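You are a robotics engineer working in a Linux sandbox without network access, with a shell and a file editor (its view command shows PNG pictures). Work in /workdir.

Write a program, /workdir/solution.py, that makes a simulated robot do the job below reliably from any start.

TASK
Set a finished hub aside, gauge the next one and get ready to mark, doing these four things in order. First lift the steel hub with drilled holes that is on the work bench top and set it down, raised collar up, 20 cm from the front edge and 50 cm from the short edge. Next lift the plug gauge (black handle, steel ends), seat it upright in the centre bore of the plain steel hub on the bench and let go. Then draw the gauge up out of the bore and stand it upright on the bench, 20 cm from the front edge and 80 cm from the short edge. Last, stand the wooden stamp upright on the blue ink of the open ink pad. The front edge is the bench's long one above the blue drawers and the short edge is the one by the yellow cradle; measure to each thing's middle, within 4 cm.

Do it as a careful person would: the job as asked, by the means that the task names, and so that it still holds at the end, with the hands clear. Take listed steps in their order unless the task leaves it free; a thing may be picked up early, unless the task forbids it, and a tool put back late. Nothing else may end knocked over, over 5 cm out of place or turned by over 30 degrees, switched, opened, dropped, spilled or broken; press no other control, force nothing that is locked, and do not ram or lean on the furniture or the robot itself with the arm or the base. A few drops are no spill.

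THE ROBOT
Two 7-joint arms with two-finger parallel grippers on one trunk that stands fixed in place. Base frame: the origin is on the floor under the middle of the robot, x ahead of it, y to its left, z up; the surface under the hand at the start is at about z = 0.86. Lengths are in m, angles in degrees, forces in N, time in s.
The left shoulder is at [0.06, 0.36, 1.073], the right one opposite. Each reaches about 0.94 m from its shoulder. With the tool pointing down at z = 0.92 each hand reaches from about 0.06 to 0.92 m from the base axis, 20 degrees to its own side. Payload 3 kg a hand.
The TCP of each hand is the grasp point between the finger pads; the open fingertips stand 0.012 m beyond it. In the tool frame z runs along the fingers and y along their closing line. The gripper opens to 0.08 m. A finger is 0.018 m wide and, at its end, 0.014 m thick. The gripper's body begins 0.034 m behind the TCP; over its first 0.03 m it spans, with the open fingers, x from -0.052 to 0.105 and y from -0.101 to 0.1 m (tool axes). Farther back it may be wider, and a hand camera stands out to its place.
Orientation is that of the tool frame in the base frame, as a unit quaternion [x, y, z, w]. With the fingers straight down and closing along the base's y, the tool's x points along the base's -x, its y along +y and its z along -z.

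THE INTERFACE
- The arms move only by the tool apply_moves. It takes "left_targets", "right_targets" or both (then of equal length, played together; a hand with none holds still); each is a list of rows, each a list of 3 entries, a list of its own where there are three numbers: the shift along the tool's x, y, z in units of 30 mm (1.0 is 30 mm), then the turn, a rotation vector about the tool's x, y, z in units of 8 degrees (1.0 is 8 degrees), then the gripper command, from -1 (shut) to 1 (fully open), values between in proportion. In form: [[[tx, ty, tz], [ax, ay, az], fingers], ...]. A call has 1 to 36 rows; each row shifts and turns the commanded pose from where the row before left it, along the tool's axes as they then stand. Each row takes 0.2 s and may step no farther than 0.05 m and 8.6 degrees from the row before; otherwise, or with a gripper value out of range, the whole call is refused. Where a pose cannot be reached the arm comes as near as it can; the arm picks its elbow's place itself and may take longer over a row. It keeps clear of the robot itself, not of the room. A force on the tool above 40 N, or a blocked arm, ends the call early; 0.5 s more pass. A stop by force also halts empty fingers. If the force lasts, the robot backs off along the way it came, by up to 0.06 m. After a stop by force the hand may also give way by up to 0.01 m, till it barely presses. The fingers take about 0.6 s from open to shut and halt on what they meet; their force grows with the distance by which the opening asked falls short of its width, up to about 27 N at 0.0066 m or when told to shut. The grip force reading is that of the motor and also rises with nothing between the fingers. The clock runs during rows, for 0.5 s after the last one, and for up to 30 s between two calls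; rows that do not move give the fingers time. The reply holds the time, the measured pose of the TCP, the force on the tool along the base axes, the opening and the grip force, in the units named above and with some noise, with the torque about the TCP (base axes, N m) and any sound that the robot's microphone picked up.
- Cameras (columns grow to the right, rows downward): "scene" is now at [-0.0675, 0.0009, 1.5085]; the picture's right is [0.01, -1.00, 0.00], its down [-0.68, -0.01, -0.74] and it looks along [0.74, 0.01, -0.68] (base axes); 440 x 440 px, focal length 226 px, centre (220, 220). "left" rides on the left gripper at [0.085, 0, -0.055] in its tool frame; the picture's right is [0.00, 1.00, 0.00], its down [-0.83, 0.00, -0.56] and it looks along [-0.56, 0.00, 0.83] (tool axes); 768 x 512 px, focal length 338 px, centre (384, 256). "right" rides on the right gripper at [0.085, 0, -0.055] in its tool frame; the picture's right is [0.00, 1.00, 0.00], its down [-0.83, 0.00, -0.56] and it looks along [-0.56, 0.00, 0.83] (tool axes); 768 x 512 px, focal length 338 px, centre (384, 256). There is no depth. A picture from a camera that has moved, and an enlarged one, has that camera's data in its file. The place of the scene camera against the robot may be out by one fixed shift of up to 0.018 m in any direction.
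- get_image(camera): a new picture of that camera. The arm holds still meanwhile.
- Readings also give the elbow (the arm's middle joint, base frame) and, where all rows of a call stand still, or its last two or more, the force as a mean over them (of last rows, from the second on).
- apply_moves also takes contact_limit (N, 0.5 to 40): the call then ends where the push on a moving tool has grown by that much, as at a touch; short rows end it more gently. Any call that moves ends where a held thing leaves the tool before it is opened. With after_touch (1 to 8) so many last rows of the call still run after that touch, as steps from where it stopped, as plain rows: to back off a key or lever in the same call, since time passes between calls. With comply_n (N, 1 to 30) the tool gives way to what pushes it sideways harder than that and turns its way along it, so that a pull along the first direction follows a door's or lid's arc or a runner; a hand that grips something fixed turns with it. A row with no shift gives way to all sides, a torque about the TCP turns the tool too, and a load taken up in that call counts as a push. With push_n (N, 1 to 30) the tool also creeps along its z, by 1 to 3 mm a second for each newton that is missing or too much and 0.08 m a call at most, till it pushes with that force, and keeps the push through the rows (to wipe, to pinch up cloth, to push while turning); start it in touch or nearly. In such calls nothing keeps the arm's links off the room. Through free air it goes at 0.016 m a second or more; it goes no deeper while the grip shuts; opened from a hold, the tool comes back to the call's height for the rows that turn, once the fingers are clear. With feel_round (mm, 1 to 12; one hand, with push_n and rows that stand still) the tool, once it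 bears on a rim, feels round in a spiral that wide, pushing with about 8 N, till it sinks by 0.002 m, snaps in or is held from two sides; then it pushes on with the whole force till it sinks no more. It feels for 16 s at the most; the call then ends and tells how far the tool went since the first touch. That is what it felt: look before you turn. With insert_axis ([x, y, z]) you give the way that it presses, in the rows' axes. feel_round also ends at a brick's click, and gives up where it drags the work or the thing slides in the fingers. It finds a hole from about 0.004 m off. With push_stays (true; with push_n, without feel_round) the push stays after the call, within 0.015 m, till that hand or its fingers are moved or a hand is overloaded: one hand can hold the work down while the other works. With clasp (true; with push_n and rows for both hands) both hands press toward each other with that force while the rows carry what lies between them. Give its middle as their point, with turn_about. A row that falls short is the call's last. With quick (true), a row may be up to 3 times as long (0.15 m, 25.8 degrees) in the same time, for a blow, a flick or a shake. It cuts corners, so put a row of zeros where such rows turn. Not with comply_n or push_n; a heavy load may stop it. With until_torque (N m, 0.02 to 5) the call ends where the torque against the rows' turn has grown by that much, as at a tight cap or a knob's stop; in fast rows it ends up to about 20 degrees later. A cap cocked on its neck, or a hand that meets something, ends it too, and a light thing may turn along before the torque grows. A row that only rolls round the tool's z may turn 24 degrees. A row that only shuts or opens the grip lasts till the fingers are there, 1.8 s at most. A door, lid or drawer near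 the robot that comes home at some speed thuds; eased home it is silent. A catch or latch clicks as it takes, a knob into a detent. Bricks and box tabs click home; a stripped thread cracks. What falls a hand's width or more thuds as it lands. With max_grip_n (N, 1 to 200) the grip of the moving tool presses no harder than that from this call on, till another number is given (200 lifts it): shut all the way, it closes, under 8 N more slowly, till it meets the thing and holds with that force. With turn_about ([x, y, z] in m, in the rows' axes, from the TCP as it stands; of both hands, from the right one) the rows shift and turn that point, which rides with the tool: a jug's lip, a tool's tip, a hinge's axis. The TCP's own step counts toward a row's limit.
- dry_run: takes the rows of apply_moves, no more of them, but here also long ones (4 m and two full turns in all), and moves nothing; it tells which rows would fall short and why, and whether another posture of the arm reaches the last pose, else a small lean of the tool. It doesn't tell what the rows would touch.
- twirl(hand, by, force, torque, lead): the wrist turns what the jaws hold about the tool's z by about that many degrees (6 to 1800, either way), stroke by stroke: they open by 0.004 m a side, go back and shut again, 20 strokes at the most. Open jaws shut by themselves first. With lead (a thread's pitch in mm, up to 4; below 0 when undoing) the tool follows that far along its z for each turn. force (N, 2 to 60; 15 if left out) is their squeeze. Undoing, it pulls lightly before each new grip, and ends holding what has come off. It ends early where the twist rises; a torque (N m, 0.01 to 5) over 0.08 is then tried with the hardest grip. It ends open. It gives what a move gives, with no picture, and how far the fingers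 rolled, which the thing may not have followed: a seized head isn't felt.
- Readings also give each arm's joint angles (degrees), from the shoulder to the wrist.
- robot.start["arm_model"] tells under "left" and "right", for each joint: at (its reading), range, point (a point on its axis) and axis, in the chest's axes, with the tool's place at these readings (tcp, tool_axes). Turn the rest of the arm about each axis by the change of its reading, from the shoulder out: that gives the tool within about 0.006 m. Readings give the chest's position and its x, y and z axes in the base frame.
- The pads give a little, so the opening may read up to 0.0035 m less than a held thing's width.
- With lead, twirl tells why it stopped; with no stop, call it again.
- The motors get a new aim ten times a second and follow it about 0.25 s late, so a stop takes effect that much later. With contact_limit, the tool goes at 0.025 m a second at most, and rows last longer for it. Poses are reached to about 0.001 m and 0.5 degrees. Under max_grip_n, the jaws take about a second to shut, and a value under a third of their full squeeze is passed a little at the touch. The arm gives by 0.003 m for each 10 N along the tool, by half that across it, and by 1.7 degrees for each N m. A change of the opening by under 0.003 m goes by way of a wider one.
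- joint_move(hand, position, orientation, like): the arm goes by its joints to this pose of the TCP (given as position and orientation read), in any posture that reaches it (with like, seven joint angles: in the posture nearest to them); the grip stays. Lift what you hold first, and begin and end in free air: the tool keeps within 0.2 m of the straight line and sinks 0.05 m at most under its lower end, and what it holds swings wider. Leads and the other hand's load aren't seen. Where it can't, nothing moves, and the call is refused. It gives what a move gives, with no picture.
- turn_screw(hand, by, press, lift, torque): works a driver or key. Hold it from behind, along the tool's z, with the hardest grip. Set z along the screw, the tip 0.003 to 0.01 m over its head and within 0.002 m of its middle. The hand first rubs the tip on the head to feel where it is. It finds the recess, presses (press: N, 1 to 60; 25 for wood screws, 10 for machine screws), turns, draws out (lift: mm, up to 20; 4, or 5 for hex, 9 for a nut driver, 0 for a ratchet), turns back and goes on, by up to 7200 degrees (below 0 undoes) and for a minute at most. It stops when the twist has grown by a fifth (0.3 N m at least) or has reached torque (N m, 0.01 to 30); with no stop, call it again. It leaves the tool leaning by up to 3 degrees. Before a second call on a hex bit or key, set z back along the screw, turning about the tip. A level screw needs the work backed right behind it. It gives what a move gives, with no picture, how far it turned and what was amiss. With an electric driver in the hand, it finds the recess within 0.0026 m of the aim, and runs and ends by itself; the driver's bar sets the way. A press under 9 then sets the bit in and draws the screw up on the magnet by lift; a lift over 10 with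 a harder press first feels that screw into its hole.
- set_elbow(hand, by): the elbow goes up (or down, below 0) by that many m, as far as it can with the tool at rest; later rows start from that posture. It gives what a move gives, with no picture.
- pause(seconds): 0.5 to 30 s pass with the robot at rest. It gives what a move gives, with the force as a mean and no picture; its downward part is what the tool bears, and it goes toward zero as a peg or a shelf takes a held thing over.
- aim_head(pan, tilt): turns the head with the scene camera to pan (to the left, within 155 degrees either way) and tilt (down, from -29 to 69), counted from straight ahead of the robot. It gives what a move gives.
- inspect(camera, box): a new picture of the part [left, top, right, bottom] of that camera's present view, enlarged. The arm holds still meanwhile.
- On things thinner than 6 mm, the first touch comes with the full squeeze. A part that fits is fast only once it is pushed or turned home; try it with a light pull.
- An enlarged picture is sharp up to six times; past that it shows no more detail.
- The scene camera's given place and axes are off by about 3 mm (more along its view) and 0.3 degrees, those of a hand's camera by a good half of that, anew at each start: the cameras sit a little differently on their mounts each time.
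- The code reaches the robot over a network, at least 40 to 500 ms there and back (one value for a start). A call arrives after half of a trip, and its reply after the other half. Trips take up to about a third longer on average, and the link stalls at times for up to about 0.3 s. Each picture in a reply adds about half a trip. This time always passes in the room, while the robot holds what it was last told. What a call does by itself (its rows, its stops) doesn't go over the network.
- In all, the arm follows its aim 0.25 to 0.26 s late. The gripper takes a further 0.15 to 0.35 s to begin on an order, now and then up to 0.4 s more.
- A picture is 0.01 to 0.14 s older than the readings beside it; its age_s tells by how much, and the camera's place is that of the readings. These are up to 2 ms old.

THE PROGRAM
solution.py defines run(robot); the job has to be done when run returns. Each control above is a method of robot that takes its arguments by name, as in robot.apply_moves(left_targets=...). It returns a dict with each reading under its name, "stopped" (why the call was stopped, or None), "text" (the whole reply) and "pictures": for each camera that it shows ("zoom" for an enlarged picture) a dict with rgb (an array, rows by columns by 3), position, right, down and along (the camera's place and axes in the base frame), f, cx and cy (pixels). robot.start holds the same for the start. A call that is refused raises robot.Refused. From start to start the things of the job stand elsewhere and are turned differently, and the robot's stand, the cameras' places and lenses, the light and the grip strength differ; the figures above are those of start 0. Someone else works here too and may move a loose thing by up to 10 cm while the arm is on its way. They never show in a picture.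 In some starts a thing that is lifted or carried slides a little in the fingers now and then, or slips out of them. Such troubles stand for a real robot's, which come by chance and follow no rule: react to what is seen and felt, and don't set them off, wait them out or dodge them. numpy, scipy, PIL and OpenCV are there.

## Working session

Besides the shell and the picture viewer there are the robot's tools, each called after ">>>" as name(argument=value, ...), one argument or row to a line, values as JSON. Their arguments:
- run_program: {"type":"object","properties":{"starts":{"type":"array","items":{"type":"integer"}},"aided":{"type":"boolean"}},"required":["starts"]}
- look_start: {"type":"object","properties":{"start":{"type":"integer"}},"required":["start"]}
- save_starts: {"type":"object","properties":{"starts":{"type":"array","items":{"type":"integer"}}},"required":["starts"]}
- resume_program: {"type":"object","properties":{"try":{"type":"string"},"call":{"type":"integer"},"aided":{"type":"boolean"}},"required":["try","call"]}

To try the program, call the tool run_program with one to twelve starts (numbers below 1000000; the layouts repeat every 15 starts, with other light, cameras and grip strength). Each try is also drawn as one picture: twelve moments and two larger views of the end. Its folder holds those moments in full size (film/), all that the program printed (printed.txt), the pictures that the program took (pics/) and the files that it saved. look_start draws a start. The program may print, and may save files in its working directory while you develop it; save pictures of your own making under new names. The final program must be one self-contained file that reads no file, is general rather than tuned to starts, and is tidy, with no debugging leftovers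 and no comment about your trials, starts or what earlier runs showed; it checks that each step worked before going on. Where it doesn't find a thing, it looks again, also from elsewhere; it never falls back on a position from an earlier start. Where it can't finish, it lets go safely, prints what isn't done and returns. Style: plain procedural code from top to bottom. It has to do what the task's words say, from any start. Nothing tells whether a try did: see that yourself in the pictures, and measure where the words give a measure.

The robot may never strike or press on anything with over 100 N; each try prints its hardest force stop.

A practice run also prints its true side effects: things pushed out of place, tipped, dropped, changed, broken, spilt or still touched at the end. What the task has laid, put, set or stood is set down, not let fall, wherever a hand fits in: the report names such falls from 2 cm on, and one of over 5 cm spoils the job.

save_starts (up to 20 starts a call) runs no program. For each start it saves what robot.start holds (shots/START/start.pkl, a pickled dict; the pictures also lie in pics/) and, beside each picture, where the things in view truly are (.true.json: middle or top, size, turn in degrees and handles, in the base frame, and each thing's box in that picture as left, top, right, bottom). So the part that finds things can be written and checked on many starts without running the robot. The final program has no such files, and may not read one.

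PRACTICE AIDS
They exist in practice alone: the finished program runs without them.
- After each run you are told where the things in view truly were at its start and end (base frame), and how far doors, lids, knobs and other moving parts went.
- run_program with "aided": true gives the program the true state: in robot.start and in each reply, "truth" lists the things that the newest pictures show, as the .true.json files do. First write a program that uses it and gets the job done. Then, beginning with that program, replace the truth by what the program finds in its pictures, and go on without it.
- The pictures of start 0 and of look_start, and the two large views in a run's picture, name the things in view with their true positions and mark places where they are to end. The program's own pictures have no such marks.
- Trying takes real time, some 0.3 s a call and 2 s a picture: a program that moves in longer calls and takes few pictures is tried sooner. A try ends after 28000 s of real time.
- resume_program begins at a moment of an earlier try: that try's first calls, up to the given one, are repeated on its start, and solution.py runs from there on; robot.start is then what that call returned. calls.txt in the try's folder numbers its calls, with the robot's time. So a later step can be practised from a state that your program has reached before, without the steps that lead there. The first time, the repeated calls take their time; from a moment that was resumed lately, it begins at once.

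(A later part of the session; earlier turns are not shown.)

```bash
cd /workdir; cat dev/truth.py; python dev/truth.py | head -150; ls runs
```

```text
import json,glob,pickle,sys
for s in (map(int,sys.argv[1:]) if len(sys.argv)>1 else range(15)):
    th={}
    for f in glob.glob(f'shots/{s}/pics/*.true.json'):
        for t in json.load(open(f))['things']:
            k=t['name']+('_top' if 'top' in t else '')
            th[k]=t
    d=pickle.load(open(f'shots/{s}/start.pkl','rb'))
    print('---',s,d['left_position'],d['right_position'],d['head pan, tilt'],d['chest position'], d['pictures']['scene']['f'],d['pictures']['left']['f'],d['pictures']['right']['f'])
    for k in sorted(th):
        t=th[k]
        print('   ',k,t.get('centre',t.get('top')),t.get('size'),t.get('yaw'),t.get('tilt'),t.get('handles',''))
--- 0 [0.5062, 0.2337, 1.1326] [0.5507, -0.203, 1.1175] [0.5, 42.5] [0.0002, -0.0001, 1.073] 225.7 338.4 338.4
    bore plug gauge [0.824, 0.102, 0.93] [0.046, 0.046, 0.14] 59.0 0 
    drilled steel hub [0.75, 0.333, 0.877] [0.19, 0.19, 0.034] 69.0 0 
    hub bore_top [0.653, -0.084, 0.86] [0.046, 0.046] 131.0 None 
    ink pad [0.52, -0.503, 0.868] [0.11, 0.144, 0.016] -48.0 0 
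    ink pad_top [0.493, -0.527, 0.874] [0.096, 0.058] -48.0 None 
    left bench drawer [0.441, 0.25, 0.731] None None None [[0.264, 0.25, 0.745]]
    plain steel hub [0.653, -0.084, 0.877] [0.19, 0.19, 0.034] 171.0 0 
    rubber stamp [0.468, -0.107, 0.899] [0.062, 0.032, 0.078] 14.0 0 [[0.468, -0.107, 0.921]]
    small spray bottle trigger [0.911, 0.02, 1.04] None None None [[0.905, 0.023, 1.035]]
    work bench_top [0.69, -0.25, 0.86] [1.5, 0.8] -90.0 None 
--- 1 [0.6131, 0.2804, 1.1093] [0.4546, -0.2689, 1.1139] [-0.3, 39.5] [-0.0001, 0.0, 1.073] 184.9 338.4 338.4
    bore plug gauge [0.786, 0.044, 0.93] [0.046, 0.046, 0.14] -93.0 0 
    drilled steel hub [0.736, 0.253, 0.877] [0.19, 0.19, 0.034] -172.0 0 
    hub bore_top [0.753, -0.224, 0.86] [0.046, 0.046] 64.0 None 
    ink pad [0.509, -0.388, 0.868] [0.11, 0.144, 0.016] -21.0 0 
    ink pad_top [0.496, -0.422, 0.874] [0.096, 0.058] -21.0 None 
    left bench drawer [0.541, 0.2, 0.731] None None None [[0.364, 0.2, 0.745]]
    plain steel hub [0.753, -0.224, 0.877] [0.19, 0.19, 0.034] 104.0 0 
    rubber stamp [0.555, -0.226, 0.899] [0.062, 0.032, 0.078] 116.0 0 [[0.555, -0.226, 0.921]]
    work bench_top [0.79, -0.3, 0.86] [1.5, 0.8] -90.0 None 
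--- 2 [0.5691, 0.1637, 1.1555] [0.5162, -0.2369, 1.1809] [4.3, 54.3] [0.0001, -0.0002, 1.073] 168.6 338.4 338.4
    bore plug gauge [0.888, -0.098, 0.93] [0.046, 0.046, 0.14] -170.0 0 
    drilled steel hub [0.657, 0.223, 0.877] [0.19, 0.19, 0.034] 36.0 0 
    hub bore_top [0.653, -0.14, 0.86] [0.046, 0.046] 16.0 None 
    ink pad [0.387, -0.392, 0.868] [0.11, 0.144, 0.016] -121.0 0 
    ink pad_top [0.356, -0.374, 0.874] [0.096, 0.058] -121.0 None 
    plain steel hub [0.653, -0.14, 0.877] [0.19, 0.19, 0.034] 56.0 0 
    rubber stamp [0.338, -0.24, 0.899] [0.062, 0.032, 0.078] -26.0 0 [[0.338, -0.24, 0.921]]
    small spray bottle [0.89, 0.01, 0.972] [0.099, 0.052, 0.225] -20.0 0 
    small spray bottle trigger [0.861, 0.02, 1.04] None None None [[0.855, 0.023, 1.035]]
    wire brush [0.89, 0.27, 0.88] [0.266, 0.03, 0.04] -87.0 0 [[0.886, 0.346, 0.893]]
    work bench_top [0.64, -0.25, 0.86] [1.5, 0.8] -90.0 None 
--- 3 [0.4886, 0.2629, 1.1593] [0.5681, -0.2116, 1.0921] [4.3, 39.4] [-0.0002, 0.0001, 1.073] 211.1 338.4 338.4
    bore plug gauge [0.63, 0.1, 0.93] [0.046, 0.046, 0.14] 108.0 0 
    drilled steel hub [0.848, 0.31, 0.877] [0.19, 0.19, 0.034] 163.0 0 
    hub bore_top [0.798, -0.013, 0.86] [0.046, 0.046] -37.0 None 
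    ink pad [0.625, -0.389, 0.868] [0.11, 0.144, 0.016] 112.0 0 
    ink pad_top [0.658, -0.375, 0.874] [0.096, 0.058] 112.0 None 
    left bench drawer [0.541, 0.25, 0.731] None None None [[0.364, 0.25, 0.745]]
    plain steel hub [0.798, -0.013, 0.877] [0.19, 0.19, 0.034] 3.0 0 
    right bench drawer [0.541, -0.47, 0.731] None None None [[0.364, -0.47, 0.745]]
    rubber stamp [0.418, -0.103, 0.899] [0.062, 0.032, 0.078] 98.0 0 [[0.418, -0.103, 0.921]]
    work bench_top [0.79, -0.25, 0.86] [1.5, 0.8] -90.0 None 
--- 4 [0.5294, 0.158, 1.1883] [0.5622, -0.3037, 1.1685] [2.8, 48.9] [0.0001, -0.0001, 1.073] 204.0 338.4 338.4
    bore plug gauge [0.529, 0.099, 0.93] [0.046, 0.046, 0.14] 7.0 0 
    drilled steel hub [0.715, 0.107, 0.877] [0.19, 0.19, 0.034] -144.0 0 
    hub bore_top [0.7, -0.247, 0.86] [0.046, 0.046] -126.0 None 
    ink pad [0.584, -0.453, 0.868] [0.11, 0.144, 0.016] 156.0 0 
    ink pad_top [0.599, -0.42, 0.874] [0.096, 0.058] 156.0 None 
    plain steel hub [0.7, -0.247, 0.877] [0.19, 0.19, 0.034] -86.0 0 
    rubber stamp [0.421, -0.172, 0.899] [0.062, 0.032, 0.078] 111.0 0 [[0.421, -0.172, 0.921]]
    work bench_top [0.69, -0.3, 0.86] [1.5, 0.8] -90.0 None 
--- 5 [0.5686, 0.2474, 1.1145] [0.5469, -0.1588, 1.1274] [15.7, 48.3] [0.0, 0.0, 1.0731] 175.5 338.4 338.4
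    bore plug gauge [0.65, 0.035, 0.93] [0.046, 0.046, 0.14] 14.0 0 
    drilled steel hub [0.626, 0.317, 0.877] [0.19, 0.19, 0.034] 86.0 0 
    hub bore_top [0.716, -0.12, 0.86] [0.046, 0.046] 59.0 None 
    ink pad [0.385, -0.12, 0.868] [0.11, 0.144, 0.016] 17.0 0 
    ink pad_top [0.396, -0.155, 0.874] [0.096, 0.058] 17.0 None 
    left bench drawer [0.491, 0.25, 0.731] None None None [[0.314, 0.25, 0.745]]
    plain steel hub [0.716, -0.12, 0.877] [0.19, 0.19, 0.034] 99.0 0 
    rubber stamp [0.526, -0.118, 0.899] [0.062, 0.032, 0.078] -122.0 0 [[0.526, -0.118, 0.921]]
    work bench_top [0.74, -0.25, 0.86] [1.5, 0.8] -90.0 None 
--- 6 [0.6256, 0.2358, 1.1458] [0.5688, -0.2634, 1.1726] [6.3, 38.7] [0.0, -0.0, 1.0731] 195.3 338.4 338.4
    bore plug gauge [0.657, 0.076, 0.93] [0.046, 0.046, 0.14] 14.0 0 
    drilled steel hub [0.727, 0.317, 0.877] [0.19, 0.19, 0.034] 166.0 0 
    hub bore_top [0.814, -0.182, 0.86] [0.046, 0.046] 46.0 None 
    ink pad [0.482, -0.399, 0.868] [0.11, 0.144, 0.016] 89.0 0 
    ink pad_top [0.518, -0.4, 0.874] [0.096, 0.058] 89.0 None 
    left bench drawer [0.541, 0.3, 0.731] None None None [[0.364, 0.3, 0.745]]
    plain steel hub [0.814, -0.182, 0.877] [0.19, 0.19, 0.034] 86.0 0 
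    rubber stamp [0.441, -0.065, 0.899] [0.062, 0.032, 0.078] -88.0 0 [[0.441, -0.065, 0.921]]
    small spray bottle trigger [1.011, 0.07, 1.04] None None None [[1.005, 0.073, 1.035]]
    work bench_top [0.79, -0.2, 0.86] [1.5, 0.8] -90.0 None 
--- 7 [0.4724, 0.2293, 1.1855] [0.6271, -0.2551, 1.166] [4.3, 35.9] [-0.0001, 0.0, 1.0729] 196.5 338.4 338.4
    bore plug gauge [0.535, 0.12, 0.93] [0.046, 0.046, 0.14] 132.0 0 
    drilled steel hub [0.764, 0.398, 0.877] [0.19, 0.19, 0.034] 94.0 0 
    hub bore_top [0.706, -0.068, 0.86] [0.046, 0.046] -8.0 None 
    ink pad [0.454, -0.332, 0.868] [0.11, 0.144, 0.016] 35.0 0 
    ink pad_top [0.475, -0.362, 0.874] [0.096, 0.058] 35.0 None 
    plain steel hub [0.706, -0.068, 0.877] [0.19, 0.19, 0.034] 32.0 0 
    rubber stamp [0.617, -0.243, 0.899] [0.062, 0.032, 0.078] 88.0 0 [[0.617, -0.243, 0.921]]
    small spray bottle [0.94, -0.04, 0.972] [0.099, 0.052, 0.225] -20.0 0 
    small spray bottle trigger [0.911, -0.03, 1.04] None None None [[0.905, -0.027, 1.035]]
    work bench_top [0.69, -0.3, 0.86] [1.5, 0.8] -90.0 None 
--- 8 [0.5926, 0.1221, 1.1172] [0.4789, -0.3434, 1.1633] [-1.1, 51.0] [-0.0001, 0.0, 1.073] 207.4 338.4 338.4
    bore plug gauge [0.55, -0.077, 0.93] [0.046, 0.046, 0.14] -104.0 0 
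    drilled steel hub [0.728, 0.063, 0.877] [0.19, 0.19, 0.034] 118.0 0 
    hub bore_top [0.733, -0.323, 0.86] [0.046, 0.046] -164.0 None 
    ink pad [0.535, -0.545, 0.868] [0.11, 0.144, 0.016] 93.0 0 
    ink pad_top [0.571, -0.543, 0.874] [0.096, 0.058] 93.0 None 
    left bench drawer [0.491, 0.2, 0.731] None None None [[0.314, 0.2, 0.745]]
    plain steel hub [0.733, -0.323, 0.877] [0.19, 0.19, 0.034] -124.0 0 
    rubber stamp [0.563, -0.15, 0.899] [0.062, 0.032, 0.078] 83.0 0 [[0.563, -0.15, 0.921]]
    small spray bottle trigger [0.961, -0.03, 1.04] None None None [[0.955, -0.027, 1.035]]
    work bench_top [0.74, -0.3, 0.86] [1.5, 0.8] -90.0 None 
--- 9 [0.5369, 0.2079, 1.1157] [0.5984, -0.2537, 1.1147] [10.1, 42.9] [0.0002, -0.0002, 1.0731] 212.3 338.4 338.4
    bore plug gauge [0.74, 0.038, 0.93] [0.046, 0.046, 0.14] 148.0 0 
    drilled steel hub [0.818, 0.273, 0.877] [0.19, 0.19, 0.034] -33.0 0 
    feeder index button [0.775, -0.595, 0.93] None None None [[0.775, -0.595, 0.934]]
    hub bore_top [0.873, -0.152, 0.86] [0.046, 0.046] 51.0 None 
    ink pad [0.471, -0.244, 0.868] [0.11, 0.144, 0.016] 106.0 0 
    ink pad_top [0.506, -0.234, 0.874] [0.096, 0.058] 106.0 None 
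    left bench drawer [0.541, 0.3, 0.731] None None None [[0.364, 0.3, 0.745]]
    plain steel hub [0.873, -0.152, 0.877] [0.19, 0.19, 0.034] 91.0 0 
    right bench drawer [0.541, -0.42, 0.731] None None None [[0.364, -0.42, 0.745]]
    rubber stamp [0.635, -0.248, 0.899] [0.062, 0.032, 0.078] 106.0 0 [[0.635, -0.248, 0.921]]
    work bench_top [0.79, -0.2, 0.86] [1.5, 0.8] -90.0 None 
--- 10 [0.5198, 0.2763, 1.1349] [0.6631, -0.1867, 1.1193] [6.2, 46.9] [-0.0, -0.0, 1.0732] 205.4 338.4 338.4
    bore plug gauge [0.969, 0.195, 0.93] [0.046, 0.046, 0.14] 55.0 0 
    drilled steel hub [0.757, 0.254, 0.877] [0.19, 0.19, 0.034] -167.0 0 
    hub bore_top [0.852, -0.2, 0.86] [0.046, 0.046] -38.0 None 
    ink pad [0.52, -0.39, 0.868] [0.11, 0.144, 0.016] 100.0 0 
    ink pad_top [0.556, -0.384, 0.874] [0.096, 0.058] 100.0 None 
    left bench drawer [0.541, 0.3, 0.731] None None None [[0.364, 0.3, 0.745]]
    plain steel hub [0.852, -0.2, 0.877] [0.19, 0.19, 0.034] 2.0 0 
    rubber stamp [0.704, -0.002, 0.899] [0.062, 0.032, 0.078] -32.0 0 [[0.704, -0.002, 0.921]]
    work bench_top [0.79, -0.2, 0.86] [1.5, 0.8] -90.0 None 
--- 11 [0.4933, 0.3469, 1.1227] [0.6702, -0.1172, 1.0925] [12.0, 47.7] [0.0001, -0.0, 1.0729] 183.0 338.4 338.4
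    bolt [0.98, -0.29, 0.883] [0.058, 0.02, 0.017] 0.0 0 
    bore plug gauge [0.537, 0.109, 0.93] [0.046, 0.046, 0.14] -15.0 0 
    drilled steel hub [0.691, 0.463, 0.877] [0.19, 0.19, 0.034] -105.0 0 
    hub bore_top [0.762, 0.156, 0.86] [0.046, 0.046] 135.0 None 
    ink pad [0.373, -0.271, 0.868] [0.11, 0.144, 0.016] 172.0 0 
    ink pad_top [0.378, -0.235, 0.874] [0.096, 0.058] 172.0 None 
    left bench drawer [0.441, 0.25, 0.731] None None None [[0.264, 0.25, 0.745]]
    plain steel hub [0.762, 0.156, 0.877] [0.19, 0.19, 0.034] 175.0 0 
    rubber stamp [0.443, -0.08, 0.899] [0.062, 0.032, 0.078] -68.0 0 [[0.443, -0.08, 0.921]]
    small spray bottle [0.94, 0.01, 0.972] [0.099, 0.052, 0.225] -20.0 0 
    small spray bottle trigger [0.911, 0.02, 1.04] None None None [[0.905, 0.023, 1.035]]
    steel parts dish [0.98, -0.29, 0.881] [0.15, 0.146, 0.042] -90.0 0 
    work bench_top [0.69, -0.25, 0.86] [1.5, 0.8] -90.0 None 
--- 12 [0.5069, 0.2844, 1.1906] [0.4891, -0.1758, 1.1682] [2.4, 43.6] [-0.0, -0.0001, 1.073] 179.3 338.4 338.4
    bore plug gauge [0.796, 0.166, 0.93] [0.046, 0.046, 0.14] 68.0 0 
    drilled steel hub [0.724, 0.408, 0.877] [0.19, 0.19, 0.034] -34.0 0 
    hub bore_top [0.783, -0.012, 0.86] [0.046, 0.046] 62.0 None 
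    ink pad [0.56, -0.369, 0.868] [0.11, 0.144, 0.016] 18.0 0 
    ink pad_top [0.571, -0.404, 0.874] [0.096, 0.058] 18.0 None 
    rubber stamp [0.402, -0.105, 0.899] [0.062, 0.032, 0.078] -79.0 0 [[0.402, -0.105, 0.921]]
    work bench_top [0.74, -0.3, 0.86] [1.5, 0.8] -90.0 None 
--- 13 [0.5773, 0.2227, 1.0907] [0.4479, -0.2742, 1.0896] [3.4, 39.5] [0.0, -0.0002, 1.0731] 181.7 338.4 338.4
    bore plug gauge [0.606, -0.028, 0.93] [0.046, 0.046, 0.14] 167.0 0 
    drilled steel hub [0.704, 0.16, 0.877] [0.19, 0.19, 0.034] 166.0 0 
    hub bore_top [0.779, -0.257, 0.86] [0.046, 0.046] -37.0 None 
    ink pad [0.397, -0.334, 0.868] [0.11, 0.144, 0.016] -74.0 0 
    ink pad_top [0.362, -0.344, 0.874] [0.096, 0.058] -74.0 None 
    left bench drawer [0.441, 0.25, 0.731] None None None [[0.264, 0.25, 0.745]]
    plain steel hub [0.779, -0.257, 0.877] [0.19, 0.19, 0.034] 3.0 0 
    right bench drawer [0.441, -0.47, 0.731] None None None [[0.264, -0.47, 0.745]]
    rubber stamp [0.617, -0.259, 0.899] [0.062, 0.032, 0.078] 105.0 0 [[0.617, -0.259, 0.921]]
002_start1
003_start0
004_start0
005_start0
006_start0
007_start0
008_start0
009_start0
010_start0
010_start1
010_start2
010_start3
010_start4
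010_start5
010_start6
010_start7
011_start10
011_start11
011_start12
011_start13
011_start14
011_start8
011_start9
```

```bash
cd /workdir; cat solution.py | tail -30; cat dev/fing.py; python -c "
import pickle
d=pickle.load(open('shots/0/start.pkl','rb'))
print(d.keys()); print(d['arm_model']); print(d['text'])
print({k:(v if k!='rgb' else v.shape) for k,v in d['pictures']['left'].items()})
"
```

```text
    go(robot,h,[(q,Q)],g=g,step=0.01,**k)
CMD={}
def gc(robot,h,goals,g,step=0.04,turn=7.5,settle=0,**k):
    p,R=CMD.get(h) or pose(h)
    rows=rows_to(p,R,goals,g,step,turn)+[[[0,0,0],[0,0,0],g]]*settle
    while rows:
        r=robot.apply_moves(**{h+'_targets':rows[:36]},**k); rows=rows[36:]
        S['r']=r
        if r['stopped']: break
    CMD[h]=(np.array(goals[-1][0],float),goals[-1][1]) if not r['stopped'] else pose(h)
    T=things(r).get(S.get('watch','drilled steel hub'),{}) if 'truth' in r else {}
    print('  gc',r['t'],r[h+'_position'],'err',np.round((np.array(r[h+'_position'])-goals[-1][0])*1000,1),np.round((pose(h)[1]*goals[-1][1].inv()).as_rotvec(degrees=True),1),'F',r.get(h+'_mean force',r[h+'_wrist_force']),'M',r[h+'_moment'],'gap',r[h+'_finger_gap'],r[h+'_grip_force'],T.get('centre'),T.get('tilt'),T.get('foot_top_z'),r[h+'_joint angles'],(r['stopped'] or '')[:100])
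    return r
def both(robot,gl,gr):
    a=rows_to(*pose('left'),[gl],1); b=rows_to(*pose('right'),[gr],1)
    n=max(len(a),len(b))+1; z=[[0,0,0],[0,0,0],1]
    r=robot.apply_moves(left_targets=a+[z]*(n-len(a)),right_targets=b+[z]*(n-len(b))); S['r']=r
def run(robot):
    S['r']=robot.start
    out=[]; T=things(robot.start)
    for gl,gr in [(((0.38,0.56,1.25),orient(0,-12)),((0.38,-0.25,1.25),orient(0,-12))),
                  (((0.45,0.36,1.27),orient(0,22)),((0.45,-0.22,1.27),orient(0,22))),
                  (((0.45,0.27,1.27),orient(0,22)),((0.45,-0.31,1.27),orient(0,22))),
                  (((0.50,0.27,1.34),orient(0,22)),((0.50,-0.31,1.34),orient(0,22)))]:
        both(robot,gl,gr)
        for h in ('left','right'):
            r=robot.get_image(camera=h); out.append((h,r['pictures'][h],S['r'][h+'_position'],S['r'][h+'_orientation'])); T.update(things(r))
    r=robot.get_image(camera='scene'); T.update(things(r))
    save('survey',dict(views=out,truth=T,scene=r['pictures']['scene']))
    print('ok')
import numpy as np,pickle,cv2
from scipy.spatial.transform import Rotation as Rot
def proj(p,X):
    d=X-p['position']; z=d@p['along']
    return np.stack([p['cx']+p['f']*(d@p['right'])/z,p['cy']+p['f']*(d@p['down'])/z],-1)
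acc=[];offs=[]
res=0.0001
ys=np.arange(0.03,0.075,res); zs=np.arange(-0.04,0.02,res)
for s in range(15):
    d=pickle.load(open(f'data/survey{s}.pkl','rb'))
    for h in ('left','right'):
        V=[v for v in d['views'] if v[0]==h]
        med=np.median([v[1]['rgb'] for v in V],0).astype(np.uint8)
        _,p,pos,q=V[0]; R=Rot.from_quat(q)
        offs.append([*R.inv().apply(p['position']-pos)*1000,*R.inv().apply(p['along'])])
        ims=[]
        for sg in (1,-1):
            X=np.stack(np.broadcast_arrays(0.009,sg*ys[None,:],zs[:,None]),-1)
            uv=(proj(p,R.apply(X.reshape(-1,3))+pos)-0.5).reshape(len(zs),len(ys),2).astype(np.float32)
            ims.append(cv2.remap(med,uv[...,0],uv[...,1],cv2.INTER_CUBIC))
        acc.append(ims)
np.set_printoptions(precision=3,suppress=True)
print(np.mean(offs,0),np.std(offs,0))
A=np.array(acc)
def grid(im):
    im=np.clip(im*1.4,0,255).astype(np.uint8)
    for y in range(30,75,5):
        x=int(round((y/1000-0.03)/res)); cv2.line(im,(x,0),(x,im.shape[0]),(255,0,255),1); cv2.putText(im,str(y),(x+2,12),0,0.4,(255,255,0))
    for z in range(-40,20,5):
        x=int(round((z/1000+0.04)/res)); cv2.line(im,(0,x),(im.shape[1],x),(255,0,255),1); cv2.putText(im,str(z),(2,x-2),0,0.4,(255,255,0))
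    return im
cv2.imwrite('dev/v1.png',np.hstack([grid(A.mean((0,1))),grid(A[3,0]),grid(A[3,1])])[...,::-1])
dict_keys(['stopped', 'text', 't', 'left_position', 'left_orientation', 'left_wrist_force', 'left_moment', 'left_finger_gap', 'left_grip_force', 'left_joint angles', 'left_elbow', 'right_position', 'right_orientation', 'right_wrist_force', 'right_moment', 'right_finger_gap', 'right_grip_force', 'right_joint angles', 'right_elbow', 'chest position', 'chest axes', 'head pan, tilt', 'pictures', 'arm_model'])
{'left': {'at': [6.67, -17.01, 8.27, 127.7, 2.58, 69.16, 13.65], 'range': [[-164.0, 164.0], [-99.0, 99.0], [-164.0, 164.0], [6.0, 174.0], [-164.0, 164.0], [-33.0, 179.0], [-209.0, 119.0]], 'point': [[0.06, 0.36, 0.0], [0.06, 0.36, 0.0], [-0.0318, 0.3707, 0.3022], [0.0444, 0.3499, 0.3261], [0.4207, 0.2545, 0.2665], [0.4207, 0.2545, 0.2665], [0.5062, 0.2338, 0.1595]], 'axis': [[0.0, 0.0, -1.0], [0.1161, 0.9932, 0.0], [0.2905, -0.034, -0.9563], [0.2516, 0.9669, 0.0421], [-0.9081, 0.2208, 0.3557], [0.2363, 0.9717, 0.0], [0.0, 0.0, 1.0]], 'slides': [False, False, False, False, False, False, False], 'tcp': [0.5062, 0.2338, 0.0595], 'tool_axes': [[-1.0, 0.0002, 0.0], [0.0002, 1.0, 0.0], [0.0, 0.0, -1.0]]}, 'right': {'at': [11.69, -7.4, 5.8, 120.1, 0.81, 67.28, 17.14], 'range': [[-164.0, 164.0], [-99.0, 99.0], [-164.0, 164.0], [6.0, 174.0], [-164.0, 164.0], [-33.0, 179.0], [-209.0, 119.0]], 'point': [[0.06, -0.36, 0.0], [0.06, -0.36, 0.0], [0.0201, -0.3683, 0.3134], [0.0981, -0.3436, 0.3239], [0.4667, -0.2288, 0.2517], [0.4667, -0.2288, 0.2517], [0.5508, -0.2028, 0.1446]], 'axis': [[0.0, 0.0, 1.0], [-0.2027, 0.9792, 0.0], [-0.1262, -0.0261, 0.9917], [-0.2998, 0.9539, -0.013], [0.8814, 0.2717, -0.3864], [-0.2946, 0.9556, 0.0], [-0.0002, 0.0, -1.0]], 'slides': [False, False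, False, False, False, False, False], 'tcp': [0.5508, -0.2028, 0.0446], 'tool_axes': [[-1.0, 0.0002, 0.0002], [0.0002, 1.0, 0.0], [-0.0002, 0.0, -1.0]]}}
t: 0.0
left_position: [0.5062, 0.2337, 1.1326]
left_orientation: [0.0, 1.0, 0.0, 0.0]
left_wrist_force: [0.2, 0.3, 0.1]
left_moment: [0.02, -0.01, 0.03]
left_finger_gap: 0.0801
left_grip_force: 0.1
left_joint angles: [6.7, -17.0, 8.3, 127.7, 2.6, 69.2, 13.7]
left_elbow: [0.0432, 0.3458, 1.3982]
right_position: [0.5507, -0.203, 1.1175]
right_orientation: [0.0, 1.0, 0.0, 0.0]
right_wrist_force: [0.0, -0.8, -0.3]
right_moment: [-0.01, 0.0, 0.02]
right_finger_gap: 0.0798
right_grip_force: 0.1
right_joint angles: [11.7, -7.4, 5.8, 120.1, 0.8, 67.3, 17.1]
right_elbow: [0.0957, -0.3457, 1.3964]
chest position: [0.0002, -0.0001, 1.073]
chest axes: [[1.0, -0.0002, 0.0], [0.0002, 1.0, 0.0], [0.0, 0.0, 1.0]]
head pan, tilt: [0.5, 42.5]
{'position': array([0.4221, 0.2352, 1.1859]), 'right': array([9.e-04, 1.e+00, 5.e-04]), 'down': array([ 0.8267, -0.001 ,  0.5626]), 'along': array([ 5.626e-01, -1.000e-04, -8.267e-01]), 'f': 338.4, 'cx': 384.0, 'cy': 256.0, 'age_s': 0.021, 'rgb': (512, 768, 3)}
```

View /workdir/start0/pics/000_scene.png

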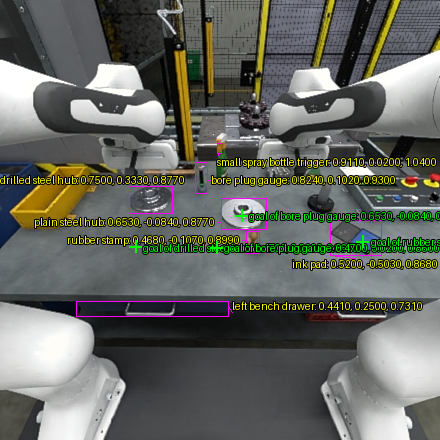

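```bash
cd /workdir; cat > dev/show.py <<'E'
import pickle,sys,cv2,numpy as np
s=int(sys.argv[1]); idx=list(map(int,sys.argv[2:]))
d=pickle.load(open(f'data/survey{s}.pkl','rb'))
ims=[d['views'][i][1]['rgb'][::-1,::-1] for i in idx]
rows=[np.hstack(ims[i:i+2]) for i in range(0,len(ims),2)]
cv2.imwrite('dev/v1.png',np.vstack(rows)[...,::-1])
E
python dev/show.py 0 0 1 2 3
```

```text
(no output)
```

View /workdir/dev/v1.png

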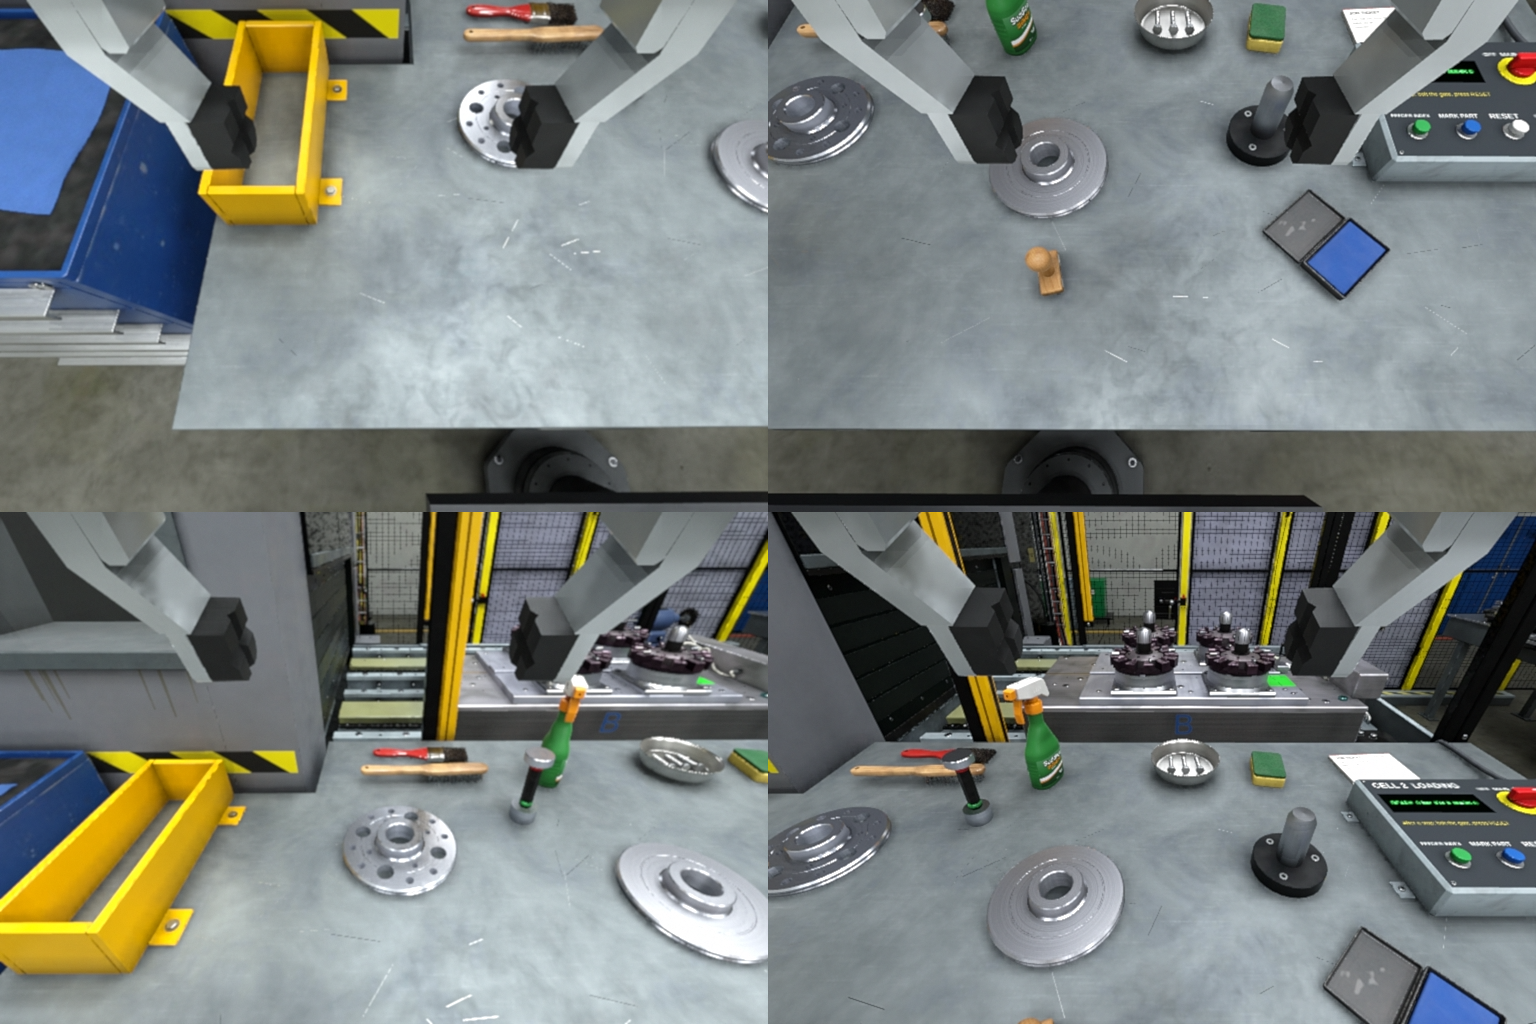

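```bash
cd /workdir; cut -c1-260 runs/008_start0/printed.txt; echo ----; cut -c1-220 runs/007_start0/printed.txt | head -40
```

```text
  gc 17.6 [0.8085, 0.3321, 0.9316] err [ 0.5 -0.9 -2.4] [-0.2 -0.   0.1] F [0.05, -0.24, -0.12] M [0.02, -0.05, 0.04] gap 0.0801 0.0 [0.75, 0.333, 0.877] 0 [0.86, 0.894] [13.6, 46.1, -16.9, 71.8, 13.5, 63.9, 85.8] 
  gc 18.8 [0.8077, 0.3319, 0.9111] err [-0.3 -1.1 -2.9] [-0.2 -0.   0.1] F [0.17, 0.12, -0.51] M [0.01, 0.01, 0.02] gap 0.0801 0.0 [0.75, 0.333, 0.877] 0 [0.86, 0.894] [13.6, 47.3, -16.6, 72.9, 13.8, 61.8, 85.6] 
pic d0 1.4
  gc 21.4 [0.8081, 0.3328, 0.8729] err [ 0.1 -0.2 -1.1] [-0.2 -0.   0.1] F [0.5, 0.9, 1.1] M [-0.02, -0.01, 0.01] gap 0.0801 0.1 [0.75, 0.333, 0.877] 0 [0.86, 0.894] [13.2, 50.4, -15.9, 73.3, 14.5, 58.3, 85.2] 
  hold 23.1 [0.8082, 0.3328, 0.8724] [0.708, -0.706, 0.001, 0.001] F [2.0, -0.7, 1.1] [0.12, -0.21, 0.25] M [0.2, 0.74, 0.13] gap 0.0715 27.0 None []
  hold 24.2 [0.8082, 0.3328, 0.8724] [0.709, -0.705, 0.001, 0.001] F [1.5, -0.2, 0.6] [-0.07, 0.11, 0.44] M [0.16, 0.83, 0.14] gap 0.0714 26.6 None []
pic d1 1.4
left hand would fall short: row 13, 14, 15 (row 13: joint 2, 5 at its end (1 is at the shoulder); short by 0.007 m and 3.0 degrees; no clear posture reaches the last pose from here; it does with the tool turned by [0.0, -15.0, 0.0] degrees about the base axes)
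  gc 26.0 [0.8081, 0.3327, 0.8725] err [ 0.7 -0.3 -8.3] [0.2 1.7 0.3] F [5.23, -1.18, -9.88] M [0.03, 0.69, 0.27] gap 0.0714 26.9 [0.75, 0.333, 0.877] 0 [0.86, 0.894] [13.4, 50.1, -16.1, 73.8, 14.4, 57.7, 85.5] 
  gc 27.4 [0.8057, 0.3326, 0.8773] err [ -1.   -0.4 -10.3] [0.3 1.2 0.3] F [3.7, -0.17, -14.19] M [0.04, 0.38, 0.08] gap 0.0715 27.0 [0.747, 0.333, 0.88] 2 [0.859, 0.9] [14.3, 47.6, -16.4, 78.2, 14.4, 53.4, 85.2] 
  gc 29.0 [0.804, 0.3326, 0.8858] err [-1.2 -0.4 -9.6] [-0.   1.   0.3] F [-3.14, -0.27, -15.05] M [0.17, 0.49, 0.07] gap 0.0715 27.0 [0.746, 0.333, 0.885] 5 [0.858, 0.911] [14.9, 44.9, -16.4, 82.6, 14.9, 48.4, 84.6] 
  gc 30.6 [0.803, 0.3326, 0.8948] err [-0.3 -0.4 -8.4] [-0.   0.4  0.3] F [-2.71, -1.12, -17.47] M [-0.06, 0.19, 0.23] gap 0.0714 27.0 [0.744, 0.333, 0.89] 8 [0.856, 0.924] [15.6, 42.3, -16.6, 87.0, 15.2, 43.3, 84.1] 
pic d10 1.3
  gc 32.7 [0.7992, 0.3331, 0.9123] err [ 0.   0.1 -3.6] [-0.3  0.1  0.1] F [-2.27, -0.78, -19.51] M [-0.05, -0.15, 0.12] gap 0.0712 26.5 [0.742, 0.333, 0.9] 15 [0.852, 0.948] [16.4, 38.1, -16.6, 93.4, 15.9, 35.6, 82.9] 
  gc 34.5 [0.7941, 0.3329, 0.9255] err [ 0.1 -0.1 -2.6] [ 0.1 -0.2  0.1] F [-2.49, 0.14, -19.64] M [0.16, -0.15, -0.05] gap 0.0712 26.7 [0.738, 0.333, 0.908] 20 [0.85, 0.966] [17.5, 34.8, -16.7, 99.1, 16.3, 27.8, 82.3] 
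  gc 36.9 [0.7809, 0.3332, 0.9488] err [ 0.3  0.2 -2.3] [-0.3 -0.1  0.1] F [-1.2, -0.99, -20.78] M [-0.07, -0.25, 0.15] gap 0.0712 26.9 [0.729, 0.333, 0.922] 30 [0.845, 0.998] [17.6, 29.2, -15.1, 109.0, 18.7, 13.2, 79.4] 
  gc 40.1 [0.7643, 0.3334, 0.9696] err [ 0.9  0.4 -1.8] [-0.2 -0.1  0.2] F [-0.61, -0.35, -21.95] M [-0.02, -0.46, 0.07] gap 0.0712 26.2 [0.718, 0.334, 0.933] 40 [0.841, 1.026] [13.6, 24.9, -8.7, 117.4, 22.3, -2.1, 74.7] 
pic d40 1.7
  gc 42.8 [0.7441, 0.3325, 0.9864] err [ 1.1 -0.5 -2. ] [-0.3  0.1  0. ] F [-0.59, -0.91, -23.23] M [-0.04, -0.37, 0.11] gap 0.0712 27.1 [0.705, 0.333, 0.943] 50 [0.837, 1.049] [1.1, 22.4, 5.6, 124.9, 19.8, -18.1, 73.8] 
  gc 45.3 [0.7213, 0.3332, 0.9993] err [ 1.4  0.2 -2.3] [ 0.1  0.6 -0. ] F [0.3, -0.1, -27.21] M [-0.12, -0.51, 0.02] gap 0.0712 26.3 [0.69, 0.334, 0.95] 59 [0.834, 1.066] [13.1, 22.0, -10.6, 131.9, 1.5, -32.8, 93.7] 
  gc 46.1 [0.7214, 0.3335, 0.9994] err [ 26.6   0.5 -11.2] [ 0.2 10.4  0. ] F [0.4, -0.7, -26.6] M [-0.02, -0.68, 0.0] gap 0.0712 26.1 [0.69, 0.334, 0.95] 59 [0.834, 1.066] [13.1, 22.0, -10.7, 131.8, 1.5, -32.9, 93.6] 
  gc 47.1 [0.7202, 0.3333, 1.0006] err [ 51.6   0.3 -14.5] [ 0.2 20.3  0. ] F [-0.5, -0.1, -29.7] M [-0.01, -0.7, -0.03] gap 0.0712 26.7 [0.689, 0.334, 0.951] 60 [0.835, 1.067] [14.1, 21.9, -11.8, 132.1, 1.2, -33.2, 94.2] 
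pic d80 1.5
  gc 48.8 [0.7218, 0.333, 1.0061] err [ 53.2   0.  -14. ] [ 0.3 20.2  0. ] F [0.1, -0.28, -29.28] M [-0.05, -0.73, 0.02] gap 0.0712 26.9 [0.691, 0.334, 0.956] 60 [0.84, 1.073] [14.1, 21.3, -11.8, 131.9, 1.2, -32.5, 94.0] 
  gc 51.2 [0.7238, 0.3319, 1.0148] err [ 55.2  -1.1 -11.3] [ 0.2 20.4 -0.1] F [0.19, 0.03, -29.51] M [-0.04, -0.69, 0.01] gap 0.0712 26.5 [0.693, 0.333, 0.965] 60 [0.849, 1.081] [14.3, 20.2, -11.8, 131.6, 1.5, -31.0, 93.7] 
  gc 53.4 [0.7298, 0.3324, 1.0297] err [ 61.2  -0.6 -12.4] [ 0.2 20.4  0. ] F [0.1, -0.11, -29.38] M [-0.02, -0.7, -0.01] gap 0.0712 26.5 [0.699, 0.333, 0.98] 60 [0.864, 1.096] [14.2, 18.9, -11.8, 130.5, 1.5, -28.6, 93.3] 
  wait 57.0 [0.7297, 0.3324, 1.0297] [-0.613, 0.614, -0.35, 0.352] F [0.0, -0.1, -29.37] M [-0.04, -0.74, -0.04] gap 0.0712 26.9
pic d90 1.5
pic d91 0.9
  gc 61.2 [0.6364, 0.3333, 1.0641] err [67.8  0.3 22. ] [ 0.1 20.3 -0.1] F [-0.21, -0.03, -29.13] M [-0.02, -0.73, 0.0] gap 0.0712 26.4 [0.605, 0.334, 1.015] 60 [0.898, 1.131] [18.9, 1.9, -13.5, 148.4, 8.9, -30.2, 85.2] 
  gc 66.4 [0.4643, 0.3319, 1.134] err [75.7 -1.1 91.9] [ 0.  20.2 -0.2] F [-0.44, 0.17, -29.33] M [-0.04, -0.72, 0.0] gap 0.0712 26.5 [0.434, 0.333, 1.084] 60 [0.968, 1.201] [14.2, -38.2, 10.8, 167.1, 71.7, -16.7, 36.6] 
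pic d92 2.0
----
===== aligned
left t 17.7 real 1.0 [0.7503, 0.3325, 0.9203] err [ 0.0003 -0.0005  0.0003] ang 0.12 F [0.6, -1.3, 1.0] gap 0.0801 0.1 None []
left t 18.6 real 1.4 [0.749, 0.3328, 0.92] err [-0.001  -0.0002  0.    ] ang 0.12 F [0.3, 0.4, 0.8] gap 0.0801 0.1 None []
left t 20.6 real 2.2 [0.75, 0.3327, 0.8863] err [ 0.     -0.0003 -0.0002] ang 0.33 F [-1.2, 0.1, 2.3] gap 0.0801 0.1 None []
  hold 22.3 [0.7501, 0.3327, 0.8865] [0.016, 1.0, 0.0, 0.0] F [0.1, -0.4, 1.7] [-0.66, 0.1, 2.5] M [0.56, -0.08, 0.29] gap 0.0757 26.5 None []
  hold 23.4 [0.7501, 0.3327, 0.8865] [0.016, 1.0, 0.0, 0.0] F [0.0, -0.1, 3.3] [0.01, 0.13, 2.67] M [0.27, -0.05, 0.17] gap 0.0757 27.4 None []
pic aligned 1.7
  step 25.2 [0.7501, 0.3327, 0.8865] F [-0.59, 2.33, -4.17] M [-0.14, -0.11, -0.08] gap 0.0757 27.2 [0.75, 0.333, 0.877] 0 69.0 [0.86, 0.894] 
  step 26.8 [0.7501, 0.3327, 0.8865] F [-1.59, -0.02, -16.71] M [0.08, -0.02, 0.07] gap 0.0757 26.7 [0.75, 0.333, 0.877] 0 69.0 [0.86, 0.894] 
  step 28.5 [0.7498, 0.3332, 0.8871] F [-0.58, -0.87, -20.29] M [-0.02, 0.06, 0.02] gap 0.0757 27.3 [0.75, 0.333, 0.877] 0 69.0 [0.86, 0.894] 
  step 30.1 [0.7505, 0.3332, 0.891] F [-0.64, 0.27, -25.0] M [0.29, 0.08, 0.25] gap 0.0758 27.2 [0.751, 0.333, 0.877] 0 67.0 [0.86, 0.894] stopped in row 5 (left hand): the force on the tool passed its limit at 40 N (th
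  step 31.8 [0.7505, 0.3332, 0.891] F [2.03, -0.13, -13.13] M [-0.24, -0.02, -0.04] gap 0.0758 26.5 [0.751, 0.333, 0.877] 0 67.0 [0.86, 0.894] 
pic aligned2 1.4
  step 34.8 [0.751, 0.3333, 0.8896] F [-9.56, 0.46, 27.19] M [-0.49, 0.02, -0.22] gap 0.0757 26.2 [0.751, 0.333, 0.877] 0 67.0 [0.86, 0.894] stopped in row 12 (left hand): the force on the tool passed its limit at 40 N (
  hold 36.5 [0.751, 0.3333, 0.8897] [0.012, 1.0, 0.001, 0.005] F [0.3, 0.2, 0.1] [-0.18, -0.02, -0.32] M [0.0, -0.02, -0.01] gap 0.0799 0.2 None []
left t 38.1 real 1.6 [0.7523, 0.3334, 0.9302] err [0.0013 0.0001 0.0005] ang 0.00 F [0.5, 0.4, -0.6] gap 0.0799 0.0 None []
===== wall
left t 39.7 real 1.4 [0.7515, 0.3634, 0.9182] err [-0.0003 -0.0001 -0.0018] ang 0.48 F [-0.2, -0.1, 0.8] gap 0.04 0.0 None []
left t 40.5 real 0.8 [0.7525, 0.3632, 0.9203] err [ 0.0007 -0.0003  0.0003] ang 0.35 F [-0.1, 0.4, 0.0] gap 0.04 0.0 None []
left t 42.6 real 2.5 [0.7509, 0.3636, 0.8873] err [-0.0009  0.0001  0.0003] ang 0.12 F [0.4, 0.0, 0.4] gap 0.04 0.1 None []
  hold 43.9 [0.7509, 0.3636, 0.8872] [0.01, 1.0, 0.0, 0.0] F [-0.4, 0.5, -0.9] [-0.04, 0.1, 0.1] M [0.0, 0.0, 0.19] gap 0.0148 27.3 None []
  hold 44.9 [0.7509, 0.3636, 0.8872] [0.009, 1.0, 0.0, 0.0] F [-1.1, -0.1, 0.5] [-0.11, 0.0, 0.08] M [0.0, 0.02, 0.18] gap 0.0147 27.7 None []
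pic wall 1.5
  step 46.8 [0.7509, 0.3636, 0.8872] F [1.47, -0.36, -9.26] M [-0.05, -0.04, 0.23] gap 0.0147 27.3 [0.751, 0.333, 0.877] 0 67.0 [0.86, 0.894] 
  step 48.4 [0.7505, 0.3637, 0.8873] F [3.25, -0.51, -17.59] M [-0.05, -0.17, 0.3] gap 0.0147 27.2 [0.75, 0.333, 0.877] 0 67.0 [0.86, 0.894] 
  step 50.0 [0.7508, 0.3638, 0.8891] F [1.0, 0.76, -24.45] M [0.3, 0.0, 0.08] gap 0.0149 27.0 [0.75, 0.334, 0.878] 1 66.0 [0.86, 0.897] 
  step 51.8 [0.7502, 0.3635, 0.8927] F [0.02, -1.38, -25.49] M [0.27, 0.01, 0.01] gap 0.0149 27.5 [0.749, 0.333, 0.878] 1 66.0 [0.86, 0.897] 
  step 53.4 [0.7507, 0.3644, 0.8976] F [-0.26, 0.38, -24.08] M [0.2, 0.0, -0.07] gap 0.0148 26.6 [0.75, 0.334, 0.878] 1 66.0 [0.86, 0.897] 
pic wall2 1.6
  step 56.6 [0.7523, 0.364, 0.8966] F [-11.06, 0.01, 8.61] M [0.01, 0.21, -0.19] gap 0.0148 27.5 [0.751, 0.334, 0.877] 0 66.0 [0.86, 0.894] 
  hold 58.7 [0.753, 0.3641, 0.8972] [0.016, 1.0, 0.0, 0.005] F [-0.1, 0.0, 0.8] [-1.96, -0.24, -2.34] M [0.02, 0.0, 0.01] gap 0.0396 0.0 None []
left t 60.3 real 1.8 [0.7508, 0.3635, 0.9264] err [-0.0022 -0.0006 -0.0108] ang 0.73 F [0.1, -0.6, -1.0] gap 0.0396 0.1 None []
===== corner
left t 62.0 real 1.4 [0.7522, 0.3332, 0.9202] err [ 0.0002 -0.0008  0.0002] ang 0.04 F [-0.6, 0.1, 0.3] gap 0.0797 0.1 None []
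left t 62.9 real 0.9 [0.7519, 0.3342, 0.9204] err [-0.0001  0.0002  0.0004] ang 0.16 F [0.2, -1.4, 0.0] gap 0.0797 0.1 None []
left t 64.9 real 1.6 [0.7529, 0.334, 0.8863] err [ 0.0009  0.     -0.0002] ang 0.16 F [0.3, 0.7, -0.4] gap 0.0797 0.2 None []
  hold 66.4 [0.7526, 0.3336, 0.8863] [0.112, 0.994, 0.0, 0.001] F [0.3, -2.7, -0.2] [-0.18, -1.9, 0.3] M [-0.23, 0.1, -0.06] gap 0.076 27.3 None []
  hold 67.5 [0.7526, 0.3336, 0.8863] [0.112, 0.994, 0.0, 0.001] F [0.7, -2.1, 0.3] [-0.03, -2.94, -0.16] M [0.06, 0.21, 0.08] gap 0.076 26.8 None []
pic corner 1.4
  step 69.3 [0.7526, 0.3336, 0.8864] F [3.0, -3.39, -6.26] M [-0.18, -0.18, -0.17] gap 0.076 27.3 [0.752, 0.334, 0.877] 0 66.0 [0.86, 0.894] 
```

```bash
cd /workdir; cat > dev/t0.py <<'E'
import pickle,cv2,numpy as np
fs=['runs/004_start0/a10.pkl','runs/008_start0/d0.pkl','runs/005_start0/b10.pkl','runs/004_start0/a4.pkl']
ims=[]
for f in fs:
    d=pickle.load(open(f,'rb')); k=list(d['pictures'])[0]; p=d['pictures'][k]; print(f,k,p['position'],p['along'],p['f'])
    ims.append(p['rgb'][::-1,::-1])
cv2.imwrite('dev/v1.png',np.vstack([np.hstack(ims[:2]),np.hstack(ims[2:])])[...,::-1])
E
python dev/t0.py; ls runs/004_start0 runs/005_start0
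```

```text
runs/004_start0/a10.pkl right [ 0.5671 -0.0831  1.0842] [ 0.5617 -0.0009 -0.8274] 338.4
runs/008_start0/d0.pkl left [0.8087 0.248  0.965 ] [ 1.000e-04  5.617e-01 -8.274e-01] 338.4
runs/005_start0/b10.pkl left [0.7258 0.1055 1.0814] [ 0.8134 -0.0043 -0.5816] 338.4
runs/004_start0/a4.pkl zoom [0.5234 0.1039 0.9753] [ 0.9825  0.0034 -0.1864] 2310.0
runs/004_start0:
a0.pkl
a1.pkl
a10.pkl
a11.pkl
a12.pkl
a13.pkl
a14.pkl
a15.pkl
a16.pkl
a2.pkl
a3.pkl
a4.pkl
a5.pkl
a6.pkl
a7.pkl
a8.pkl
a9.pkl
calls.txt
film
film.png
pics
printed.txt
solution.py

runs/005_start0:
b0.pkl
b1.pkl
b10.pkl
b11.pkl
b12.pkl
b13.pkl
b14.pkl
b15.pkl
b16.pkl
b17.pkl
b18.pkl
b19.pkl
b2.pkl
b20.pkl
b21.pkl
b3.pkl
b4.pkl
b5.pkl
b6.pkl
b7.pkl
b8.pkl
b9.pkl
calls.txt
film
film.png
pics
printed.txt
solution.py
```

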